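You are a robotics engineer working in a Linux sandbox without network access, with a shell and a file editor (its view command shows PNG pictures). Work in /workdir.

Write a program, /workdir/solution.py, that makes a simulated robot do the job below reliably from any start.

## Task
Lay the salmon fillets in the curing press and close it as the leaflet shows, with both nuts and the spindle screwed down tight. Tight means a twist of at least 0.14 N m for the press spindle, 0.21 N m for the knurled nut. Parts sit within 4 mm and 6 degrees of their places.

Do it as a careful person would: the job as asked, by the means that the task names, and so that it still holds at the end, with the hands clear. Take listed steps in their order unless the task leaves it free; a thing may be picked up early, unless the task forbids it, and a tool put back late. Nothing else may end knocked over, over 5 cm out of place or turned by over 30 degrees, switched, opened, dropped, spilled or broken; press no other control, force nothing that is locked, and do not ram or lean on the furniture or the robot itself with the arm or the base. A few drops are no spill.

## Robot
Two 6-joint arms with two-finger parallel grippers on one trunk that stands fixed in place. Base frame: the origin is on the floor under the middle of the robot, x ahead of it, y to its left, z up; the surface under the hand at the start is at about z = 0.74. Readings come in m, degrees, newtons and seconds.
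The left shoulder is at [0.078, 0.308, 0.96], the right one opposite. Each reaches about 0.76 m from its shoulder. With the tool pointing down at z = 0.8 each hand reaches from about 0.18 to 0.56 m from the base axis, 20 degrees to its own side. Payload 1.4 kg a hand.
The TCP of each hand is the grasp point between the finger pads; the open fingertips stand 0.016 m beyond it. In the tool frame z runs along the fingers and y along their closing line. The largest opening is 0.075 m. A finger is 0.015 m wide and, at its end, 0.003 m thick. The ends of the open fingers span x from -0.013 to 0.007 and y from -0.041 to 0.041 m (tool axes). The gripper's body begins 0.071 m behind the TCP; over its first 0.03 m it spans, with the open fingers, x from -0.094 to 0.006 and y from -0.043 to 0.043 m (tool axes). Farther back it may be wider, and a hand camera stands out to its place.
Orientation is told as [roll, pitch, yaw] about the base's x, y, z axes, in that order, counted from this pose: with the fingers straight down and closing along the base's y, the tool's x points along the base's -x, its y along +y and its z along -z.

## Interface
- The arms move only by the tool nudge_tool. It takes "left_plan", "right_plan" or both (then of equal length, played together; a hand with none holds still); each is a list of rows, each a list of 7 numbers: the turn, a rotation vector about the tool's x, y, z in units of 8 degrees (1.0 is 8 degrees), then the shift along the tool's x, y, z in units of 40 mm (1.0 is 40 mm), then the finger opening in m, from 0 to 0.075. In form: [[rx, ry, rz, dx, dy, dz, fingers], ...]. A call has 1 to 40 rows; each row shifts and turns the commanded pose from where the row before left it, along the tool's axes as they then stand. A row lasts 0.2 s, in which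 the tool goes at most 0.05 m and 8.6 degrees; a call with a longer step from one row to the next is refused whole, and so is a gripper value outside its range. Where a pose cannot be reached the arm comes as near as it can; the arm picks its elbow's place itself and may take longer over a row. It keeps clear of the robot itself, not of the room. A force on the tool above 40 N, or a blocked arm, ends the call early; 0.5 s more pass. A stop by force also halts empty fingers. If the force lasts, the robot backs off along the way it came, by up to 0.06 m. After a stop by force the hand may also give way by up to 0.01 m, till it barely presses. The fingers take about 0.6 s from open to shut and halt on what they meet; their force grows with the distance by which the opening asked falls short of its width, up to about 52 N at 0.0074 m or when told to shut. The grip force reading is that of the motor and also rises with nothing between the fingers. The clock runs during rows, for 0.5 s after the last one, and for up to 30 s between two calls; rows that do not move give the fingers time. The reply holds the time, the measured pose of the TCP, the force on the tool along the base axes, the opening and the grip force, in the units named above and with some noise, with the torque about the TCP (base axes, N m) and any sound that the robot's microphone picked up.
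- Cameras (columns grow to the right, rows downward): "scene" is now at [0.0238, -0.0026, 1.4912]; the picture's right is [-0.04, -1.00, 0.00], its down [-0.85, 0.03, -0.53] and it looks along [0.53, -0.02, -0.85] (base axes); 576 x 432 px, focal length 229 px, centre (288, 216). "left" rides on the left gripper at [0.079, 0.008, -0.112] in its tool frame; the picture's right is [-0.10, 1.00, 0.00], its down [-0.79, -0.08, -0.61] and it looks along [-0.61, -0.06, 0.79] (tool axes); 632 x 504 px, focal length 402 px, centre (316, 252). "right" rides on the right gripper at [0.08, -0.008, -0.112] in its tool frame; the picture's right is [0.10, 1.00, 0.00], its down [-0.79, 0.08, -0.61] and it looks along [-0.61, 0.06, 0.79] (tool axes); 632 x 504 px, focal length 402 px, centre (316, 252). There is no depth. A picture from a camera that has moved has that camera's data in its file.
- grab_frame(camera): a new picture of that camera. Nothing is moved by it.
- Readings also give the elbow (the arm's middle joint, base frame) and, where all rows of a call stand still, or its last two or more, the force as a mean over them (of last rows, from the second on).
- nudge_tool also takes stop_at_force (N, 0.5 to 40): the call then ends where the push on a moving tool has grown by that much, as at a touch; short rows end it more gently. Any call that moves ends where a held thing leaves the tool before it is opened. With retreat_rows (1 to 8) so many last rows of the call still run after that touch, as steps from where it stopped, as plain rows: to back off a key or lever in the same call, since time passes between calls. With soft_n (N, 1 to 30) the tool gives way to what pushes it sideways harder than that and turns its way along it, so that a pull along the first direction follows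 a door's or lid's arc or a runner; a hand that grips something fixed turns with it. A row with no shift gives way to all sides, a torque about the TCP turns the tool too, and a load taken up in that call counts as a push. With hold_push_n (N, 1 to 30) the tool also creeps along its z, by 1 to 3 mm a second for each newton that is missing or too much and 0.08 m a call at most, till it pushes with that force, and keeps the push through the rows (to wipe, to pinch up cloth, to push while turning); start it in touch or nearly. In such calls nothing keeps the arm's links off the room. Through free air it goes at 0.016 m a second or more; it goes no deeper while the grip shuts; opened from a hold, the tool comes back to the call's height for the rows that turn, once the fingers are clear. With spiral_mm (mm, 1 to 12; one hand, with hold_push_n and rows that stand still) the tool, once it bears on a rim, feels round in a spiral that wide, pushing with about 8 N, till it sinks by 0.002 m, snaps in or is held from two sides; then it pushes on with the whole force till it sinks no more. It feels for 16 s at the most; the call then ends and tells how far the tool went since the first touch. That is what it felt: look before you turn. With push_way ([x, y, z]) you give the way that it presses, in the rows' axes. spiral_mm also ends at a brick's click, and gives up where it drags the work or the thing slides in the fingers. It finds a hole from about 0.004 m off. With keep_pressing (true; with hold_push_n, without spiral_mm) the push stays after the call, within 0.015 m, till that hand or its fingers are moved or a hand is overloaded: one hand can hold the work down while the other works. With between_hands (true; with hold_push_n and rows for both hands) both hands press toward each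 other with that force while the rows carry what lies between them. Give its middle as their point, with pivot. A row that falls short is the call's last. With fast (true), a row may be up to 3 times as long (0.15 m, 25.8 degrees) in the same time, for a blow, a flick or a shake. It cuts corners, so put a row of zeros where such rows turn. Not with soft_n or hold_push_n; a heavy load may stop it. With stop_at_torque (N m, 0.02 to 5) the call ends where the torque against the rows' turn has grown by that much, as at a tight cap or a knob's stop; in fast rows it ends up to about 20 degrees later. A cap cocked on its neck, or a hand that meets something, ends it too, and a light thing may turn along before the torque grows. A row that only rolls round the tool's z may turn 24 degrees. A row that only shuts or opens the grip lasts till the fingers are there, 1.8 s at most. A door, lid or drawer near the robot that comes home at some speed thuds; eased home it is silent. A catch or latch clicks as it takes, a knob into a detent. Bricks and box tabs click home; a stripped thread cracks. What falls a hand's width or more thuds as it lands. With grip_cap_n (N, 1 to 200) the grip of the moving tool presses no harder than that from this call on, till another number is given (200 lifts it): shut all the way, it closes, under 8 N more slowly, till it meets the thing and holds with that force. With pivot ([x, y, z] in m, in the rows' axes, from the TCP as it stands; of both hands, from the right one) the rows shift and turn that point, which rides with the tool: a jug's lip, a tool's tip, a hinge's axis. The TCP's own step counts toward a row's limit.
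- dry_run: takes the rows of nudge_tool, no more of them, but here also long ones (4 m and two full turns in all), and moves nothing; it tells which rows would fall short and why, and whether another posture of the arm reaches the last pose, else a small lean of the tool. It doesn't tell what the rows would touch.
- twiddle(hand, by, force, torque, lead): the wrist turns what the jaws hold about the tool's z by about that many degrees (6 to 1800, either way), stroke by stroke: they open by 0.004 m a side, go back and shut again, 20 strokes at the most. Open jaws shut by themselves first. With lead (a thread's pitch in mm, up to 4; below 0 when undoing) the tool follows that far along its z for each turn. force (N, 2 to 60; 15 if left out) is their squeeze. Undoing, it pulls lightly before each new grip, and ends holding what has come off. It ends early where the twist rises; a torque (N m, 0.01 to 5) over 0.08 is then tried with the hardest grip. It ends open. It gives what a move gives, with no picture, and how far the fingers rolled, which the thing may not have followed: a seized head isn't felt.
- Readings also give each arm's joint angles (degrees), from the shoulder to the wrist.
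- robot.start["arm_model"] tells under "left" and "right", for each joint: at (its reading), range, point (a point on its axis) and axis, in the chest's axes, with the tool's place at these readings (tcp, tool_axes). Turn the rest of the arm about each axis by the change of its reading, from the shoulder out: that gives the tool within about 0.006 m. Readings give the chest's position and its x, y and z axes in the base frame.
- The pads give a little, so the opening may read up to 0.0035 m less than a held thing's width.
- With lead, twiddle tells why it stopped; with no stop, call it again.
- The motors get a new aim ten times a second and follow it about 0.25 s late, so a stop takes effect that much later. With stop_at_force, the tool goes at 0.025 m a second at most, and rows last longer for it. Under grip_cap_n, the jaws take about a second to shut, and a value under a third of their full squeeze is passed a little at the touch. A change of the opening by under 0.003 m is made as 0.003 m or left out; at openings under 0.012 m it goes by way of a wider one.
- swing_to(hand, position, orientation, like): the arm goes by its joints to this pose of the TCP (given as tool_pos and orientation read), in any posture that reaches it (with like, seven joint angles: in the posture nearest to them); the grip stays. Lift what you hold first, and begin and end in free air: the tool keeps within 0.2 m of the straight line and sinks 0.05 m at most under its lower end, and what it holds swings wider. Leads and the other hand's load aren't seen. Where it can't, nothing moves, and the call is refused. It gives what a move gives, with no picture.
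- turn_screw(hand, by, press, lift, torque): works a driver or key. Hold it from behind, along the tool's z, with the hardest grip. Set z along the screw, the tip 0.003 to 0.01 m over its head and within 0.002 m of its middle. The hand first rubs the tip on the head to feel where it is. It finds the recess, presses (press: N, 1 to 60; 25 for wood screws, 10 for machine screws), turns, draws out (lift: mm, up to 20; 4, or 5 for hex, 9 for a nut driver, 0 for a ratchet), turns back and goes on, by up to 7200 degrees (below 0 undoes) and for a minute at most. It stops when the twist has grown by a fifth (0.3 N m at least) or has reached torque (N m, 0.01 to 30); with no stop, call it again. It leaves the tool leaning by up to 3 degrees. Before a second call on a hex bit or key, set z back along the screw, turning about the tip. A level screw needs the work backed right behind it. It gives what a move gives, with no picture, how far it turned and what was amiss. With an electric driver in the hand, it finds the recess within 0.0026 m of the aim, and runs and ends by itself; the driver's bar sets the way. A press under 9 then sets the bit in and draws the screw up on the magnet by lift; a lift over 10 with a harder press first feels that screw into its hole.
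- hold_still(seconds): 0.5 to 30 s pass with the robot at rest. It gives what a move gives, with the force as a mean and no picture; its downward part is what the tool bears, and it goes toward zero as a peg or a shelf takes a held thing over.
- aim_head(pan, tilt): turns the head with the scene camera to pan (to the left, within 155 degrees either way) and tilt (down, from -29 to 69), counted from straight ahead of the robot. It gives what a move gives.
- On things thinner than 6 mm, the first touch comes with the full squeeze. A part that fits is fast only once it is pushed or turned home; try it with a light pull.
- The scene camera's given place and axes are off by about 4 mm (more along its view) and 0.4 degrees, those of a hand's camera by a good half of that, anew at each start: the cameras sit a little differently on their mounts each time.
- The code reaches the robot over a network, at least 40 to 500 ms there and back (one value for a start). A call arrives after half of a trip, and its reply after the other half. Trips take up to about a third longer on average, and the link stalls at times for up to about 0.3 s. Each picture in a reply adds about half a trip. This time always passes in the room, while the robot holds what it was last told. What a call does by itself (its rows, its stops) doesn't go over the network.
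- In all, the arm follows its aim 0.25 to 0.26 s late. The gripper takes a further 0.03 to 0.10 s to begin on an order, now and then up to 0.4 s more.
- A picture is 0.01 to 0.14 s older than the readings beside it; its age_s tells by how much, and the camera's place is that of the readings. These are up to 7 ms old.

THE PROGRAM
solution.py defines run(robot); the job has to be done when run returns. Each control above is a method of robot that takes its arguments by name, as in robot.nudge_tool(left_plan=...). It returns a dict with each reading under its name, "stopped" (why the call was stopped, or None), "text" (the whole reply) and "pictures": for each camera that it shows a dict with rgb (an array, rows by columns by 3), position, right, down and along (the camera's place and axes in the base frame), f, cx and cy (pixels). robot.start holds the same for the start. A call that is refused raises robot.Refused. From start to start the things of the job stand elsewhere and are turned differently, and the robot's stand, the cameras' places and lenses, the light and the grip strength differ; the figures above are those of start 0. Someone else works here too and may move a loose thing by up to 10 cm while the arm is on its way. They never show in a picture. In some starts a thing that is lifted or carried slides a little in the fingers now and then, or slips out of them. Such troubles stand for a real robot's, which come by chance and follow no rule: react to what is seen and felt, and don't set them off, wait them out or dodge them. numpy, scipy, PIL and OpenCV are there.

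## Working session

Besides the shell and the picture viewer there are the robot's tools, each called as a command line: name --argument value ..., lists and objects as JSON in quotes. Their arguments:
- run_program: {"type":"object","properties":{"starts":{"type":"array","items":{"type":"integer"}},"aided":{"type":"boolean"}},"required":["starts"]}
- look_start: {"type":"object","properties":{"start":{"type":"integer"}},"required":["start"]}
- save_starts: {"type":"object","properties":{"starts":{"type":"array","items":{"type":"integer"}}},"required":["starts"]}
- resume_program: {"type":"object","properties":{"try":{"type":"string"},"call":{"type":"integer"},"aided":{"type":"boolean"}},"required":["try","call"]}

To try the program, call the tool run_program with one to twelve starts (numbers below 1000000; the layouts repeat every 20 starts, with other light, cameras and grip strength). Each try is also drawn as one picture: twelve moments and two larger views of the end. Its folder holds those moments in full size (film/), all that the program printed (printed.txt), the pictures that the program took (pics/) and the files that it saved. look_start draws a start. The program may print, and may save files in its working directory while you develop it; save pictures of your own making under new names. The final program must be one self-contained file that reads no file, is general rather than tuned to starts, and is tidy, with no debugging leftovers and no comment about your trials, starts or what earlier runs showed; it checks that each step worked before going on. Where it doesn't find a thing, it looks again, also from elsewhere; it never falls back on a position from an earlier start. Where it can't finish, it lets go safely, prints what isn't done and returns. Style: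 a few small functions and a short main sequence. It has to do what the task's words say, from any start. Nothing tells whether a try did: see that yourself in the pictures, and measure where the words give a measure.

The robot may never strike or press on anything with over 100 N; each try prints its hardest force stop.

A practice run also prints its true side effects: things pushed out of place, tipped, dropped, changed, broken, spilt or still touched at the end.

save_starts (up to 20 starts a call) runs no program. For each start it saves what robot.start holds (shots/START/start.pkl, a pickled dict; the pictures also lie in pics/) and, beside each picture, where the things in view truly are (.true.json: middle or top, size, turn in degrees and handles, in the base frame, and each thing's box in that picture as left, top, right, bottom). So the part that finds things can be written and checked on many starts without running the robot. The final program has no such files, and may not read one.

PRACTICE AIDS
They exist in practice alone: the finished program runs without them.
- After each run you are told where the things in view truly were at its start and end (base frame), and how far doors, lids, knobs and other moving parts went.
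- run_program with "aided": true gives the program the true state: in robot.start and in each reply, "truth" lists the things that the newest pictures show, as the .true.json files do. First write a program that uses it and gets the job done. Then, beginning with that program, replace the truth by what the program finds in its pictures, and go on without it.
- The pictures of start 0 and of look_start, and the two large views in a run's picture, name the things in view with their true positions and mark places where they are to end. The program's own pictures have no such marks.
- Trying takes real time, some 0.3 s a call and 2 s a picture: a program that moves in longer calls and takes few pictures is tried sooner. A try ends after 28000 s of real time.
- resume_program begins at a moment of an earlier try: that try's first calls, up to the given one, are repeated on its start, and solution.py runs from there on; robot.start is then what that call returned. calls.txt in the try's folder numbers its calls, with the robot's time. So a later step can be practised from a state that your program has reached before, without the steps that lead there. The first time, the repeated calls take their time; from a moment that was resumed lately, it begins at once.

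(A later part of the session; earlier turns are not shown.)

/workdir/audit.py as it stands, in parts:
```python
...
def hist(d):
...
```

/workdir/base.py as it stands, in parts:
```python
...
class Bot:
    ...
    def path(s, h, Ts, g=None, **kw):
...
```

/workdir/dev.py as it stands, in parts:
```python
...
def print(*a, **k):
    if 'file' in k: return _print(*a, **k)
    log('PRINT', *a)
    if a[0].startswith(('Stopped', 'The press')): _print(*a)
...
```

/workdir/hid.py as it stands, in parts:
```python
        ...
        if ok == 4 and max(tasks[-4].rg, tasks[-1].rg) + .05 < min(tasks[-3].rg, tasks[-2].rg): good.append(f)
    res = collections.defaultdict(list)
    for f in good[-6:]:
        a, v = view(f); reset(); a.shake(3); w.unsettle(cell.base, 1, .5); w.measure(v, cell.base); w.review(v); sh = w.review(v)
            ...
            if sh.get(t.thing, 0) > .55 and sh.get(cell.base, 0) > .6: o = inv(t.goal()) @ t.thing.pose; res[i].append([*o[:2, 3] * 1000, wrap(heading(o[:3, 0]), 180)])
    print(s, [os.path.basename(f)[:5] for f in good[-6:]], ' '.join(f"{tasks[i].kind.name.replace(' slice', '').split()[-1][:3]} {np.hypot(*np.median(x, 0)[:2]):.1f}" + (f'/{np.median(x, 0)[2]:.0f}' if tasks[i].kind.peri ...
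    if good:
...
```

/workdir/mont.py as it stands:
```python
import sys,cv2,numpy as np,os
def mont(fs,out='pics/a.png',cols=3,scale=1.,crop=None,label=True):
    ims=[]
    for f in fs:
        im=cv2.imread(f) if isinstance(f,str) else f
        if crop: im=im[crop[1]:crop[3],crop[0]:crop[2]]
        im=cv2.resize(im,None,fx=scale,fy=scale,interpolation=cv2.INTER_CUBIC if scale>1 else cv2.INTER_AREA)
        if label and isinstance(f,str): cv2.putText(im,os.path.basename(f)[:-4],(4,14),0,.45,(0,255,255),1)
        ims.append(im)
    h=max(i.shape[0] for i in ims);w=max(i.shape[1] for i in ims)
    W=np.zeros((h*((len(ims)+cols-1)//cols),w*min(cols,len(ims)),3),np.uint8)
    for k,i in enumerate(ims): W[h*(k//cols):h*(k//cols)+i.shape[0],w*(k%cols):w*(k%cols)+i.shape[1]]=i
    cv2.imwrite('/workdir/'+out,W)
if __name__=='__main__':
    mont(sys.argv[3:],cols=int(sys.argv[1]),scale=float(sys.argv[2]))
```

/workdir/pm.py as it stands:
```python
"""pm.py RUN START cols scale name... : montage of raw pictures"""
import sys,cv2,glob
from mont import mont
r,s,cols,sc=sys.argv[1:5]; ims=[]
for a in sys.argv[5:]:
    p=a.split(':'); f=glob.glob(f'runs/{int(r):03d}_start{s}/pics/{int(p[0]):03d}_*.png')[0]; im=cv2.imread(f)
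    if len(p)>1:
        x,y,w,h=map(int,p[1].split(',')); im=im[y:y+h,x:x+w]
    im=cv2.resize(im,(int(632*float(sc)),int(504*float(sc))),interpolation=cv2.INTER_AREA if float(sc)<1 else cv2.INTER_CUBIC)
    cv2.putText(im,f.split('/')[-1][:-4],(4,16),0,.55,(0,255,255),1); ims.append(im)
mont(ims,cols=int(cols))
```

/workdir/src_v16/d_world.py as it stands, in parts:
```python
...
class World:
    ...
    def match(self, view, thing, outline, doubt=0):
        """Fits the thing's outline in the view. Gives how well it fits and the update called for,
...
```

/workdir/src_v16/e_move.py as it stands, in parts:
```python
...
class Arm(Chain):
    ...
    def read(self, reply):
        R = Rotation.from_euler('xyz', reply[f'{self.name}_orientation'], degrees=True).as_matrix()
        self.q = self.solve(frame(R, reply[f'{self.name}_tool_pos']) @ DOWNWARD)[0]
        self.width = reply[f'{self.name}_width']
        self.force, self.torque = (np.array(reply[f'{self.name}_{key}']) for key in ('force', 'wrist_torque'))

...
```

View /workdir/pics/a.png

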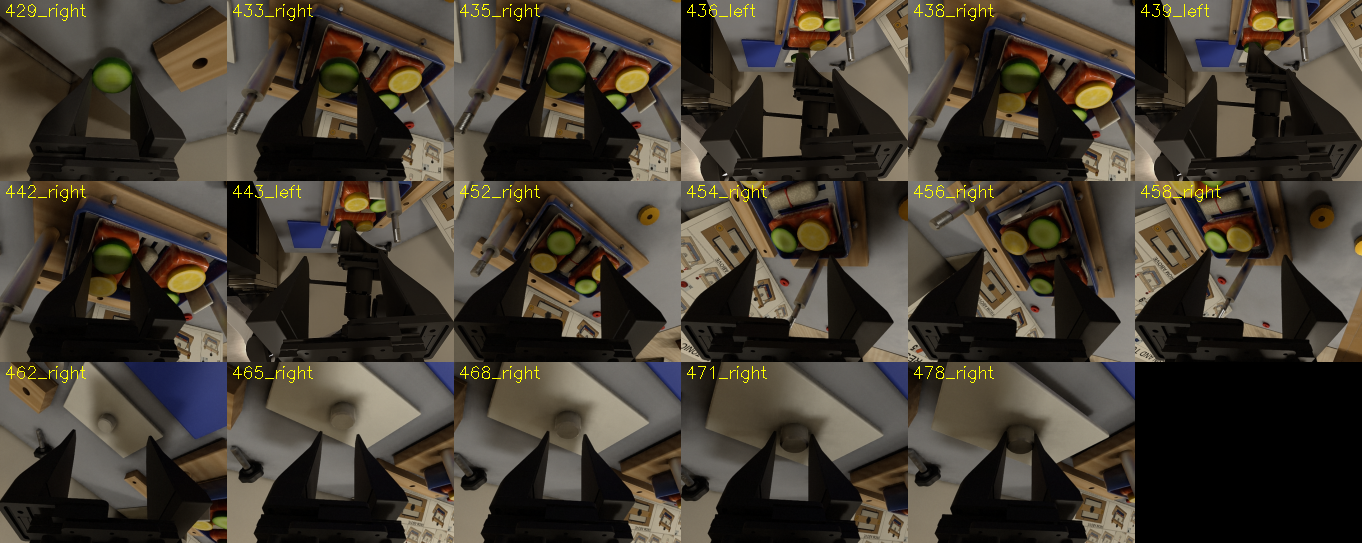

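```bash
cd /workdir && python3 - <<'EOF'
s = open('hid.py').read()
s = s.replace("    res = collections.defaultdict(list)\n", """    if os.environ.get('PICS'): lo, hi = map(int, os.environ['PICS'].split('-')); good = [f for f in fs if lo <= int(os.path.basename(f).split('_')[0]) <= hi]
    else: good = good[-6:]
    res = collections.defaultdict(list)
""").replace("for f in good[-6:]:", "for f in good:")
s = s.replace("    print(s, [os", """        if os.environ.get('V'): print(os.path.basename(f)[:5], *[f"{t.kind.name[:3]}{(inv(t.seat) @ t.thing.place)[:2, 3].round(4) * 1000}{sh[t.thing]:.2f}" for t in tasks[1:5] if t.thing in sh], f'base {sh.get(cell.base, 0):.2f}')
    print(s, [os""")
open('hid.py', 'w').write(s)
EOF
PICS=452-458 V=1 python3 hid.py 48 313; python3 pm.py 48 313 8 .3 $(ls runs/048_start313/pics/*.png | xargs -n1 basename | cut -d_ -f1 | awk '$1>=120 && $1<=300 {printf "%d ", $1}')
```

```text
452_r dra[-1.6 -0.4]0.80 sal[-0.   0.5]0.84 sal[ 1.4 -0.6]0.90 jun[ 1.7 -1. ]0.87 base 0.91
454_r dra[-1.4 -0.5]0.87 sal[-0.1 -2.9]0.84 sal[-0.1 -0.4]0.87 jun[1.5 0.2]0.90 base 0.80
456_r dra[-1.7 -0.6]0.81 sal[0.  0.6]0.79 sal[-0.4 -0.5]0.77 jun[ 1.6 -1. ]0.89 base 0.87
458_r dra[-1.5 -0.4]0.87 sal[-0.2 -2.9]0.81 sal[-0.4 -0.3]0.93 jun[1.7 0.3]0.84 base 0.85
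313 ['452_r', '454_r', '456_r', '458_r'] dis 0.5/-0 rac 1.6/-0 fil 1.2/-0 fil 0.5/0 sac 1.7/-0 cuc 0.2 lem 0.5 lem 1.6 cuc 0.7
```

View /workdir/pics/a.png

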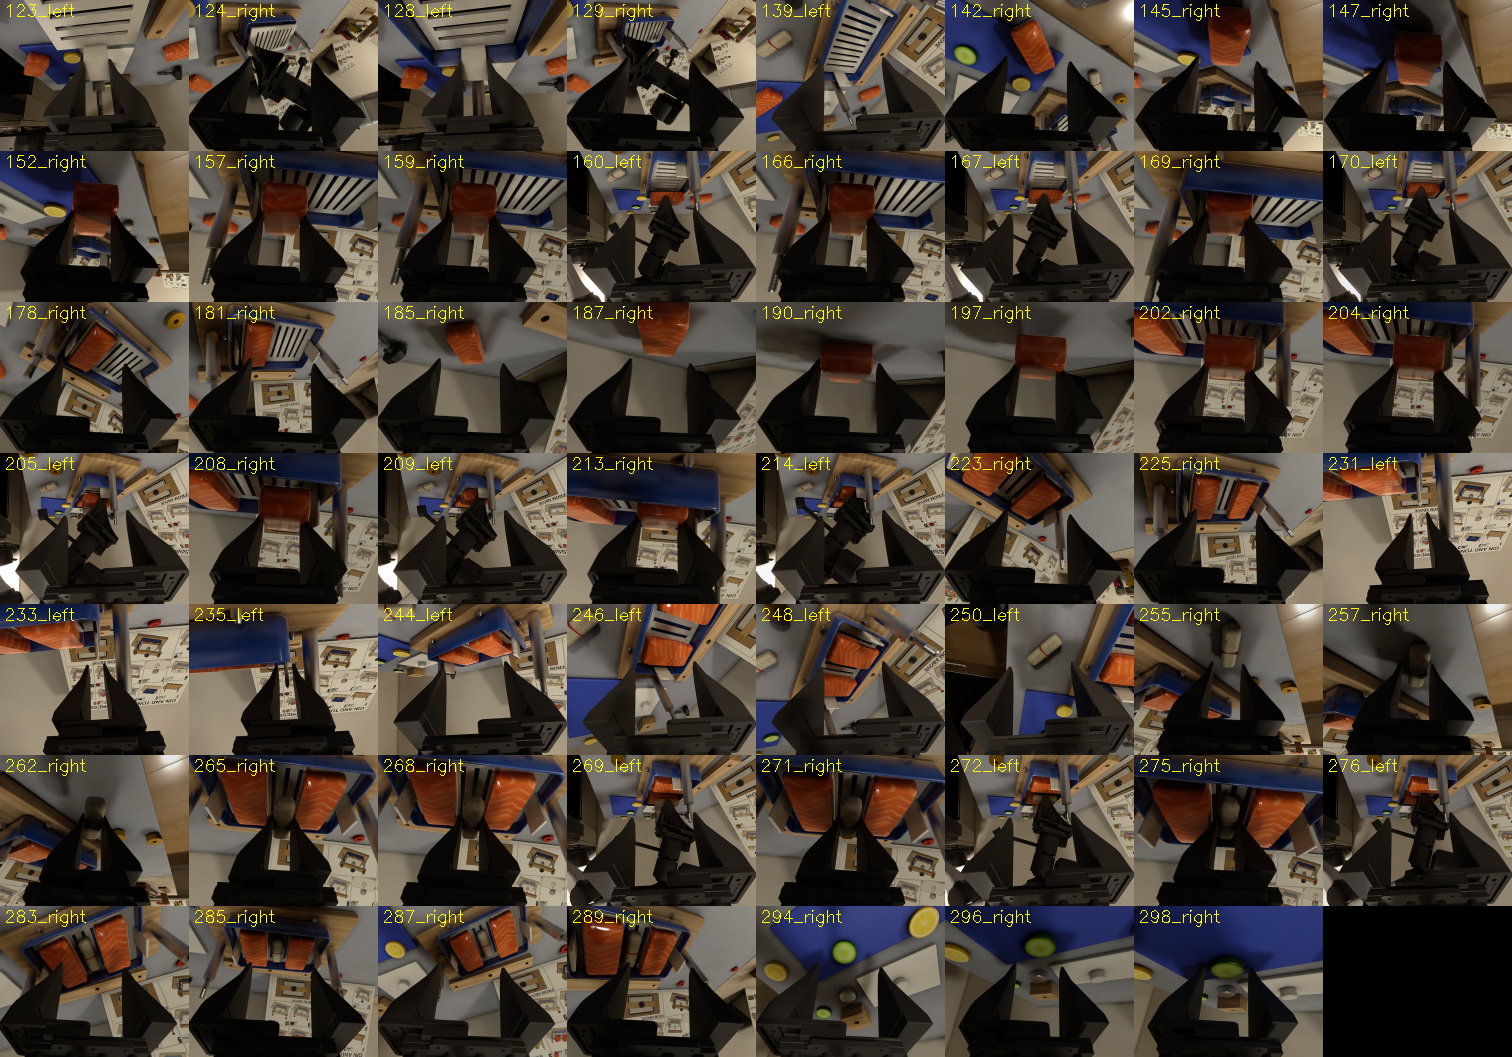

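```bash
cd /workdir && cat > w7.py <<'EOF'
import re, glob, numpy as np, collections
from audit import hist
rows = []
for d in sorted(glob.glob('runs/04[456]_start*')):
    H = collections.defaultdict(list)
    for c, n, i, p, y, tl, z, b in hist(d): H[c].append((n, i, p))
    seen = set()
    for l in open(d + '/log.txt'):
        m = re.match(r'\[ *(\d+) .*\] (NOT )?SEATED (\w+) \[(.*)\]', l)
        if not m or m[3] not in ('fillet', 'sachet', 'lemon', 'cucumb', 'rack', 'plate'): continue
        c = int(m[1]); off = np.array(list(map(float, m[4].split())))[:2]
        if m[3] in ('fillet', 'sachet'): off = np.array([-off[1], off[0]])
        cand = [(np.hypot(*(p - off)), np.hypot(*p), i) for n, i, p in H[c] if m[3] in n]
        if cand: rows.append((d[5:], c, m[3], not m[2], np.hypot(*off), *min(cand)))
for k in ('rack', 'fillet', 'sachet', 'lemon', 'cucumb', 'plate'):
    R = [r for r in rows if r[2] == k and r[3]]; e = np.array([r[6] - r[4] for r in R if r[4] > 1.8])
    print(k, len(R), 'true-measured', e.mean().round(2), e.std().round(2), len(e), 'parts accepted over 2.6/2.9:', *[len({(r[0], r[7]) for r in R if r[4] > t}) for t in (2.6, 2.9)])
last = {(r[0], r[2], r[7]): r for r in rows if r[3]}
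for r in last.values():
    if r[4] > 2.7 or r[6] > 3.2: print(r[0], r[1], r[2], f'{r[4]:.1f} true {r[6]:.1f}')
EOF
python3 w7.py; for r in 44 45 46; do python3 audit.py $r | awk '{o=""; for(i=3;i<=NF;i+=2){split($i,a,"/"); if(a[1]>3.1) o=o" "$(i-1)" "$i}; if(o!="") print $1, o}'; done
```

```text
rack 153 true-measured 0.03 0.5 20 parts accepted over 2.6/2.9: 1 0
fillet 199 true-measured -0.8 0.95 34 parts accepted over 2.6/2.9: 5 2
sachet 40 true-measured -0.12 1.0 10 parts accepted over 2.6/2.9: 1 1
lemon 175 true-measured -0.97 0.61 12 parts accepted over 2.6/2.9: 1 1
cucumb 175 true-measured -0.2 0.37 13 parts accepted over 2.6/2.9: 0 0
plate 77 true-measured -0.2 0.46 14 parts accepted over 2.6/2.9: 0 0
044_start203 328 sachet 2.4 true 3.6
045_start222 453 lemon 2.9 true 1.4
045_start227 253 sachet 4.0 true 1.4
200  rac 5.1 sac 5.1 fil 5.4 fil 7.9 cuc 10.5 cuc 9.9 lem 11.9 lem 11.8 pla 21.2 cap 21.0/t90 bea 13.5/y-7/t5
204  cap 3.2
210  lem 3.6
212  pla 3.2 cap 4.1
214  cuc 3.2
215  fil 3.5
217  cap 3.6
218  pla 15.2 cap 15.7
219  sac 4.1 cuc 7.4 lem 6.0 pla 5.0 cap 5.7
222  lem 3.4
225  rac 3.2
234  cap 3.2
243  cuc 4.0
```

```bash
cd /workdir && cmp solution.py solution_v16.py && echo same && wc solution.py && python3 -m py_compile solution.py && grep -nE "open\(|pickle|np\.load|imwrite|\.save\(|truth|debug|DEBUG|TODO|trial|start [0-9]|run 0" solution.py | head -20; python3 -m pyflakes solution.py 2>/dev/null | head
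```

```text
same
  2256  15510 116313 solution.py
925:    def trial(self, view, thing, score, T, lifted):
937:        before, trials, eye = (thing.place, self.belief.cov.copy()), [], view.owner.camera[:3, 3]
942:            trials += self.trial(view, thing, score, shift(*(eye - T[:3, 3]) * lift / (eye[2] - T[2, 3])) @ T, lift > 0)
943:        for trial in sorted(trials, key=lambda trial: -trial.worth)[:6 * close]:
944:            trials += self.trial(view, thing, trial.score, trial.fitted, trial.lifted)
945:        trials = [trial for trial in trials if trial.share > least and trial.score + 1.5 * trial.share > 1.2]
946:        if not trials:
949:        best = max(trials, key=lambda trial: trial.worth)
2092:    def reopen(self, world):
2155:    for brush in (0, .0015, .003, .003, .003, .003) if task.reopen(cell.world) else ():
2200:    again = bool(task.reopen(cell.world))
```

```bash
cd /workdir && grep -nE "^\s*#|\"\"\"" solution.py | head -300 | cut -c1-170
```

```text
1:"""Packs the curing press as its leaflet shows and screws it down.
6:"""
25:    """A step did not work."""
28:# ---------------------------------------------------------------- poses
50:    """The pose for a shift x[:3] and a rotation vector x[3:] in radians."""
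88:    """T set flat at the height z."""
93:    """Even steps from A, left out, to B."""
99:    """The tool at p, leaning from straight down by tilt toward the azimuth, and rolled about itself."""
104:    """Standard deviations of a pose."""
108:# ---------------------------------------------------------------- models of the parts
114:    """An a by b prism with corners rounded by r and rims by the rounding. Its marks: s solid, t top rim,
115:    b bottom rim, v sides, h rim of a hole, u of one underneath, o only the outline shows, k six lobes."""
132:    """Rows of point, direction, the two faces' normals, whether it shows only as an outline, and its radius."""
154:    """The planes that bound a solid, with a sphere round it."""
164:    """Points on a solid's top, bottom and sides."""
176:    """A sort of part: its colour, its model and how rough that is (mm), the turn after which it looks the
177:    same (0 if round), the ways in which it is laid on the table, and those in which a fall may leave it."""
194:        """The poses in which it may lie at a spot."""
201:        """The way to lie that is most like the pose T."""
206:        """Signed distance of points in the part's frame from the part."""
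214:        """Which points the part hides from the eye, all in the part's frame."""
272:# Soft parts are squeezed no harder than this (N). Fitted parts go on or into another with little play, laid ones lie free.
277:# ---------------------------------------------------------------- what is believed, and how surely
280:    """The joint covariance of everything that is estimated. Each node corrects itself by a slice of the state."""
292:        """Keeps only a share of what is known about these states."""
298:        """Forgets what was known of a pose; its doubt is now sigma along these axes."""
319:    """A part. Its place counts from its carrier: the hand that holds it, or the base once it is in the press.
320:    To get at it, the fingers may brush light parts aside by its brush."""
342:    """The scene camera."""
363:# ---------------------------------------------------------------- pictures
365:# The share of an outline that lies on edges, the error of its pose, and what the picture tells of that error.
370:    """How closely points lie together in a picture."""
375:    """What the camera of an arm or of the head has in view."""
382:        """Where points in the camera's frame show."""
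386:        """Where points of the room show."""
394:        """Masks a convex body, given in the camera's frame."""
400:        """Which points of the room are in plain view."""
411:        """The thing's edge points in view and their directions, in its own frame."""
429:        """Pixels, normals, and how the edges move along their normals as the thing shifts and turns."""
438:        """What a picture from here would tell of the thing's pose."""
444:        """The weight of an outline point. Neighbours err alike, so many of them tell no more than a dozen."""
450:    """A picture."""
467:        """The image with the hand and these things wiped out."""
476:        """The offset along n to the likeliest edge, and its contrast beyond the picture's noise."""
490:        """Tries likely poses and shifts in the picture; gives the pixels where the outline lies best on edges."""
510:        """Draws the outline onto the nearest edges. Lines of it that fall together count only once."""
522:        """Fits an outline whose pose C is off by cov, from where it is and from where it slides to.
523:        A thorough fit also starts from four sides, as lines that run close together are easily mixed up."""
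541:# ---------------------------------------------------------------- the arms
554:    """The four corners of each section of a finger, in the tool's frame."""
561:    """An arm's kinematics, with the errors between what its motors read and where its hand is:
563:    The shift mostly makes up for what the wrist's offsets do to the fingertips of a hand that points down."""
585:        """Each joint's motion as a twist about the origin, in columns."""
591:        """The joint angles that read as T, and the reach to spare."""
606:        """The torque of the arm's weight on the shoulder, elbow and first two wrist joints."""
614:        """The joints' errors that shift the hand, and the share of the shift that they give:
615:        less than all of it where the arm is so stretched that they would have to be large."""
632:        """The readings at which the tool truly is at T, or None if it cannot get there."""
663:        """Lets the rest fade over so many degrees of travel. It is less sure where the shift is cut short."""
672:        """Adds to the doubt of where the hand is just now."""
688:        """Where the camera truly sits, from the open fingers in its picture."""
700:# ---------------------------------------------------------------- finding and following the parts
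702:# Mean and spread of log(R/G), log(B/G) and log(G), counted from the table's grey.
710:# For outlines that are easily mistaken: their colours, and the shares of these between which a fit gains credit.
717:    """How a thing that fits badly may have moved: by a step along itself, give or take some mm and degrees."""
726:    """The parts as far as they are known, and a grid of places on the table."""
744:        """Cuts the grid down to the table's top."""
754:        """The height of whatever lies topmost at these places; thin rims may count too."""
765:        """The pose that the thing takes when it is let down at T, and whether the ground there is uneven."""
779:        """Takes the thing to be lying at about T."""
787:        """The thing is now at this pose, give or take sigma along the room's axes, and moves with the carrier."""
792:        """The thing is now between the fingers, which draw the site to their middle and mostly square it up."""
803:        """The covariance of a slide and turn: about the pads if the thing is held, else on its ground."""
817:        """How the thing's pose, counted from a camera's bearer or from another thing, depends on the state."""
827:        """Each pixel's likelihood of having that colour."""
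842:        """A factor on the thing's fit, by how much of its colour the picture has where it should show."""
851:        """Whether a black thing's fit is likely just a shadow: it would be well inside others, or mostly hidden after a fall."""
859:        """Fits the thing's outline in the view. Gives how well it fits and the update called for,
860:        which is no surer than the model is true, least of all along the line of sight."""
869:        """Updates the belief from the thing's outline. Gives how well that fits, or None if it is hidden.
871:        and the base not where what it carries has been seen to stay."""
895:        """Measures the things in view, the plainest first. Gives how well each fits."""
901:        """Poses at which the picture has the thing's colour and not round it, best first."""
926:        """Fits the thing at about T, where its colour has this score."""
935:        """Searches the picture for a good fit of the thing, anywhere or near a place; the best fits get a second go.
936:        A soft thing that fell may be propped on a rim, and so nearer than it seems."""
957:# ---------------------------------------------------------------- moving the arms
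960:    """An arm that goes to true poses. Its joints stick, so the aim leads each moving joint by its play.
961:    Rows give only changes, so where the aim stands is learnt from where the arm comes to rest."""
993:        """Plays joint aims as rows. Gives why they were stopped, if they were."""
1008:        """Joint aims from here along a path, a step or so many degrees apart."""
1024:        """Goes along a path of joint angles and comes to rest, in free air or in touch with something,
1025:        which bends the arm."""
1041:        """Follows the legs of a route; the fingers take their new opening once the first is done."""
1049:        """The joint angles along straight lines through these poses."""
1060:        """How points of the hand move with the joints (m per degree), in rows of three."""
1065:        """Shifts a point of the hand, in touch, through small offsets with the large joints alone, which stick least."""
1070:        """How far points of the hand are from where they are with the tool at the goal; height counts half."""
1074:        """Works the miss off by small steps, with the wrist only while the hand's bearing is wrong.
1075:        The points' middle is brought within a share of what each of them may miss."""
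1092:        """Shuts the fingers and waits until they rest."""
1100:        """Opens; in touch the aim is first taken back to where the arm is, so that it does not spring."""
1112:# ---------------------------------------------------------------- clearance and routes
1116:    """Spheres on the gripper, in the tool's frame: rows of x, y, z, radius and the clearance wanted."""
1130:    """Points along the middle of the forearm, the wrist and the hand."""
1137:    """An arm's obstacles: the table, the parts, the robot's trunk, and the other arm if it stays beside.
1138:    One part may be left out, or taken to lie at another pose."""
1148:        """The distance to the table and to each near part, as a share of what is wanted.
1149:        A fillet or the rack gives a little to the fingers' flanks."""
1164:        """The same for the whole arm and its load. The fingertips may all but brush the ground."""
1180:        """The cost of a posture for its want of room, and for being like one that the arm has failed to reach."""
1190:    """The cost of a posture near the arm's limits."""
1197:    """Joint angles on the way from T up to the height z. Where the reach ends, the hand tips outward, then draws back."""
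1212:    """The pose that the arm comes to when it climbs from T."""
1220:    """The lowest clear way to a pose: the legs up, across and down, each as joint angles and a step.
1221:    On the way across, the shoulder, elbow and wrist may bend aside by some degrees."""
1245:# ---------------------------------------------------------------- grips
1248:    """Where a part is gripped (mm): at spots, across a width, with the fingertips down to low and the pads
1249:    touching up to high. At turn 0 the fingers close along y; in a rough grip they may come askew by the swing."""
1268:# The same for parts on their side or head, counted from the ground under them.
1273:# To fetch a spindle that lies far off, its shaft and the faces of its knob will do.
1282:    """Site and tool count from the thing, final is the tool's pose counted from the seat.
1283:    Fingers that come askew need the slant on top of the width."""
1291:    """The tool's pose in a site's frame, tilted about the closing line, which is level but may be swung."""
1299:    """How a thing that is taken from this pose, with the tool's pose counted from it, is best laid on the table:
1300:    how often it then still has to be turned over, its pose there, and that in which it is let go, which may be tipped."""
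1314:    """Ways to hold a thing that lies at this pose, cheapest first. Rough ones serve to fetch it or to turn it over.
1315:    A fillet is best held at a slant, which keeps the fingers off the rack's handle."""
1331:    """The cheapest of these tool poses that has room, and reach for some spare moves: cost, index, opening."""
1342:    """The grips of a thing that lies at this pose which can bring it to its seat, cheapest and untried first.
1343:    The hand with the spindle had better not stand between it and the hand that watches."""
1362:    """The best of these grips that can take the thing where it lies, if any."""
1375:# ---------------------------------------------------------------- handier places
1378:    """The cost of a place on the table: things lie best at a handy distance, pointing at the shoulder."""
1385:    """The least distance of a thing at T from the table's edge and from other things."""
1392:    """The place on the table for the arm's load from which it is best taken to its seat."""
1420:    """Tool poses that set the closed fingertips' lowest edge on a point."""
1428:    """Ways to draw a thing with the fingertips: a cost, the point where they catch it and the legs of their path.
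1430:    A lying spindle is better rolled round its tip, by a push on its knob, hub or shaft. A fillet on its side is tipped over."""
1457:    """The poses that the thing takes as it is drawn; a long one follows like a trailer."""
1468:    """The pulls that have room, handiest and untried first:
1469:    the arm, the tool's pose at the catch, the fingertips' path and the thing's last pose."""
1493:    """The handiest pull after which the thing can be gripped, or else has the freest way to the robot."""
1508:# ---------------------------------------------------------------- looking
1515:    """The pose from which the hand camera sees the target so many degrees above its picture's middle."""
1527:    """How unsure (mm) the thing's pose would still be after a picture taken at these joint angles.
1528:    Over the table's level that pose counts from the base."""
1544:    """The route to the clear pose from which the arm's camera tells most about the thing, if there is one."""
1558:    """The robot and what it knows."""
1569:        """Takes an arm to a pose; where no way has room to spare, a close one does."""
1580:        """Takes an arm home; if it cannot get there, the other goes first."""
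1595:        """Brings one arm to a pose, with the other out of its way. A hand with a load stays shut."""
1601:        """Brings an empty hand to where it sees the thing well, if there is such a place."""
1606:        """Looks where the press stands; it is light and may have been pushed."""
1625:        """Searches from a viewpoint, if the arm can get there."""
1632:        """The loose thing of that kind that is nearest to a place. If none is known, it is looked for from above
1633:        and from all sides; after a false find the search goes on with the next view."""
1647:        """Takes a picture with the hand and brings the belief up to date; a loose part that has left its place
1648:        is sought round it. Gives how well each thing fits."""
1659:        """Finds all parts from above, then learns each arm's errors from views of the press."""
1682:# ---------------------------------------------------------------- taking and putting
1684:# How much wider than a part the fingers may open to let it go. They snap open and would kick the neighbours
1685:# of a fillet or the sachet, and from the rack the hand springs aside.
1693:    """Looks whether the thing still lies where it was. Gives how well it fits."""
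1708:    """Takes a close look at a thing, with the hand that is there already or else the one on its side."""
1717:    """Brings the tool down to a pose that counts from the thing, with a look and a trim at some heights over it."""
1751:    """Measures how the load sits in the hand; the other hand may watch too."""
1760:    """Brings the load to a pose, which is reckoned anew after each look."""
1772:    """Opens as far as there is room and leaves the load to rest, at the height z if that is known."""
1785:    """Lines the load up over the goal and lets a point of it sink that much deeper, with a small wiggle."""
1797:    """Lets a point of the load find into its fit, which it enters with the load at the goal.
1798:    While it still rides high, the hand tries again a little aside."""
1807:    """Lowers the load to just over its seat. Gives how high any of it has stayed."""
1815:    """Lowers the load into a loose fit; where it rides on the rim, it is lifted and lined up anew."""
1828:    """Works the load into a close fit and slides it down. The beam goes on aslant, its far end first."""
1842:    """Lowers the load to its seat while the other hand watches."""
1867:    """Shifts a thing toward a seat on the base: the fingers close, without a squeeze, on where one of its sites belongs."""
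1887:    """Leaves the load where it was taken, to be sought anew. It goes down the way that it came up."""
1903:    """Lays the load on a free part of the table, or failing that back where it was taken."""
1919:    """Draws a thing that cannot be gripped closer with the closed fingertips."""
1933:    """Feels whether the load is there after a trouble; a lost one is forgotten."""
1944:    """Gets both hands empty after a trouble. A load that has reached its place stays there."""
1954:# ---------------------------------------------------------------- screwing
1956:# A thread's travel and pitch, and the squeeze with which it is turned.
1958:# The twist that the joints' friction may add to a reading.
1963:    """Swings the hand about a vertical axis. Gives whether the pads have slipped on the way."""
1974:    """Sets a nut on its stud and turns it on, until it withstands two light pulls."""
1993:    """The grip that can swing farthest round a screw, now and once that has sunk: the grip and its two end angles.
1994:    Slanting pads are less apt to roll off it."""
2014:    """Grips a screw, swings on through the angles until the twist passes the limit or the pads begin to roll off,
2015:    lets go and swings back. Gives the twist that was felt last, the angle turned and whether it ended early."""
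2036:    """Turns a screw down. The squeeze sets the twist at which the pads slip on it,
2037:    so it is tight when it has stopped sinking and that twist is felt."""
2067:# ---------------------------------------------------------------- the job
2070:    """A part's seat on its support (mm), the height over it at which the part enters, how closely it is laid,
2071:    and the twist that it needs. A screw's seat is where its thread begins."""
2080:        """That by which a laden part is shifted: the plate goes with its cap."""
2087:        """How far off its seat the part may be left. The margin for errors of sight and for nudges
2088:        shrinks with each attempt, and when the part is checked again."""
2093:        """Counts the part as loose again, and gives it."""
2100:        """Whether the thing is in this place. A fitted part is when it has come down."""
2108:    """The leaflet's parts in their order, in groups of those that may nudge each other."""
2125:    """An attempt at a task; a trouble ends it and is told."""
2133:    """Puts the thing in its place, or if no grip allows that, somewhere handier."""
2154:    """Takes a part out of the press again and lays it on the table."""
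2168:    """Takes a close look at a part, and gives how well it fits. One that lies flat about its seat is measured afresh."""
2176:    """Checks a part again that was in its place. It may be half hidden or in shadow by now."""
2188:    """Works at a part until a look shows it in its place. Gives whether it had to be touched."""
2222:    """Installs a group's parts in their order. Whenever one has been touched, the others are checked again."""
2232:    """Works at a screw until it is tight."""
```

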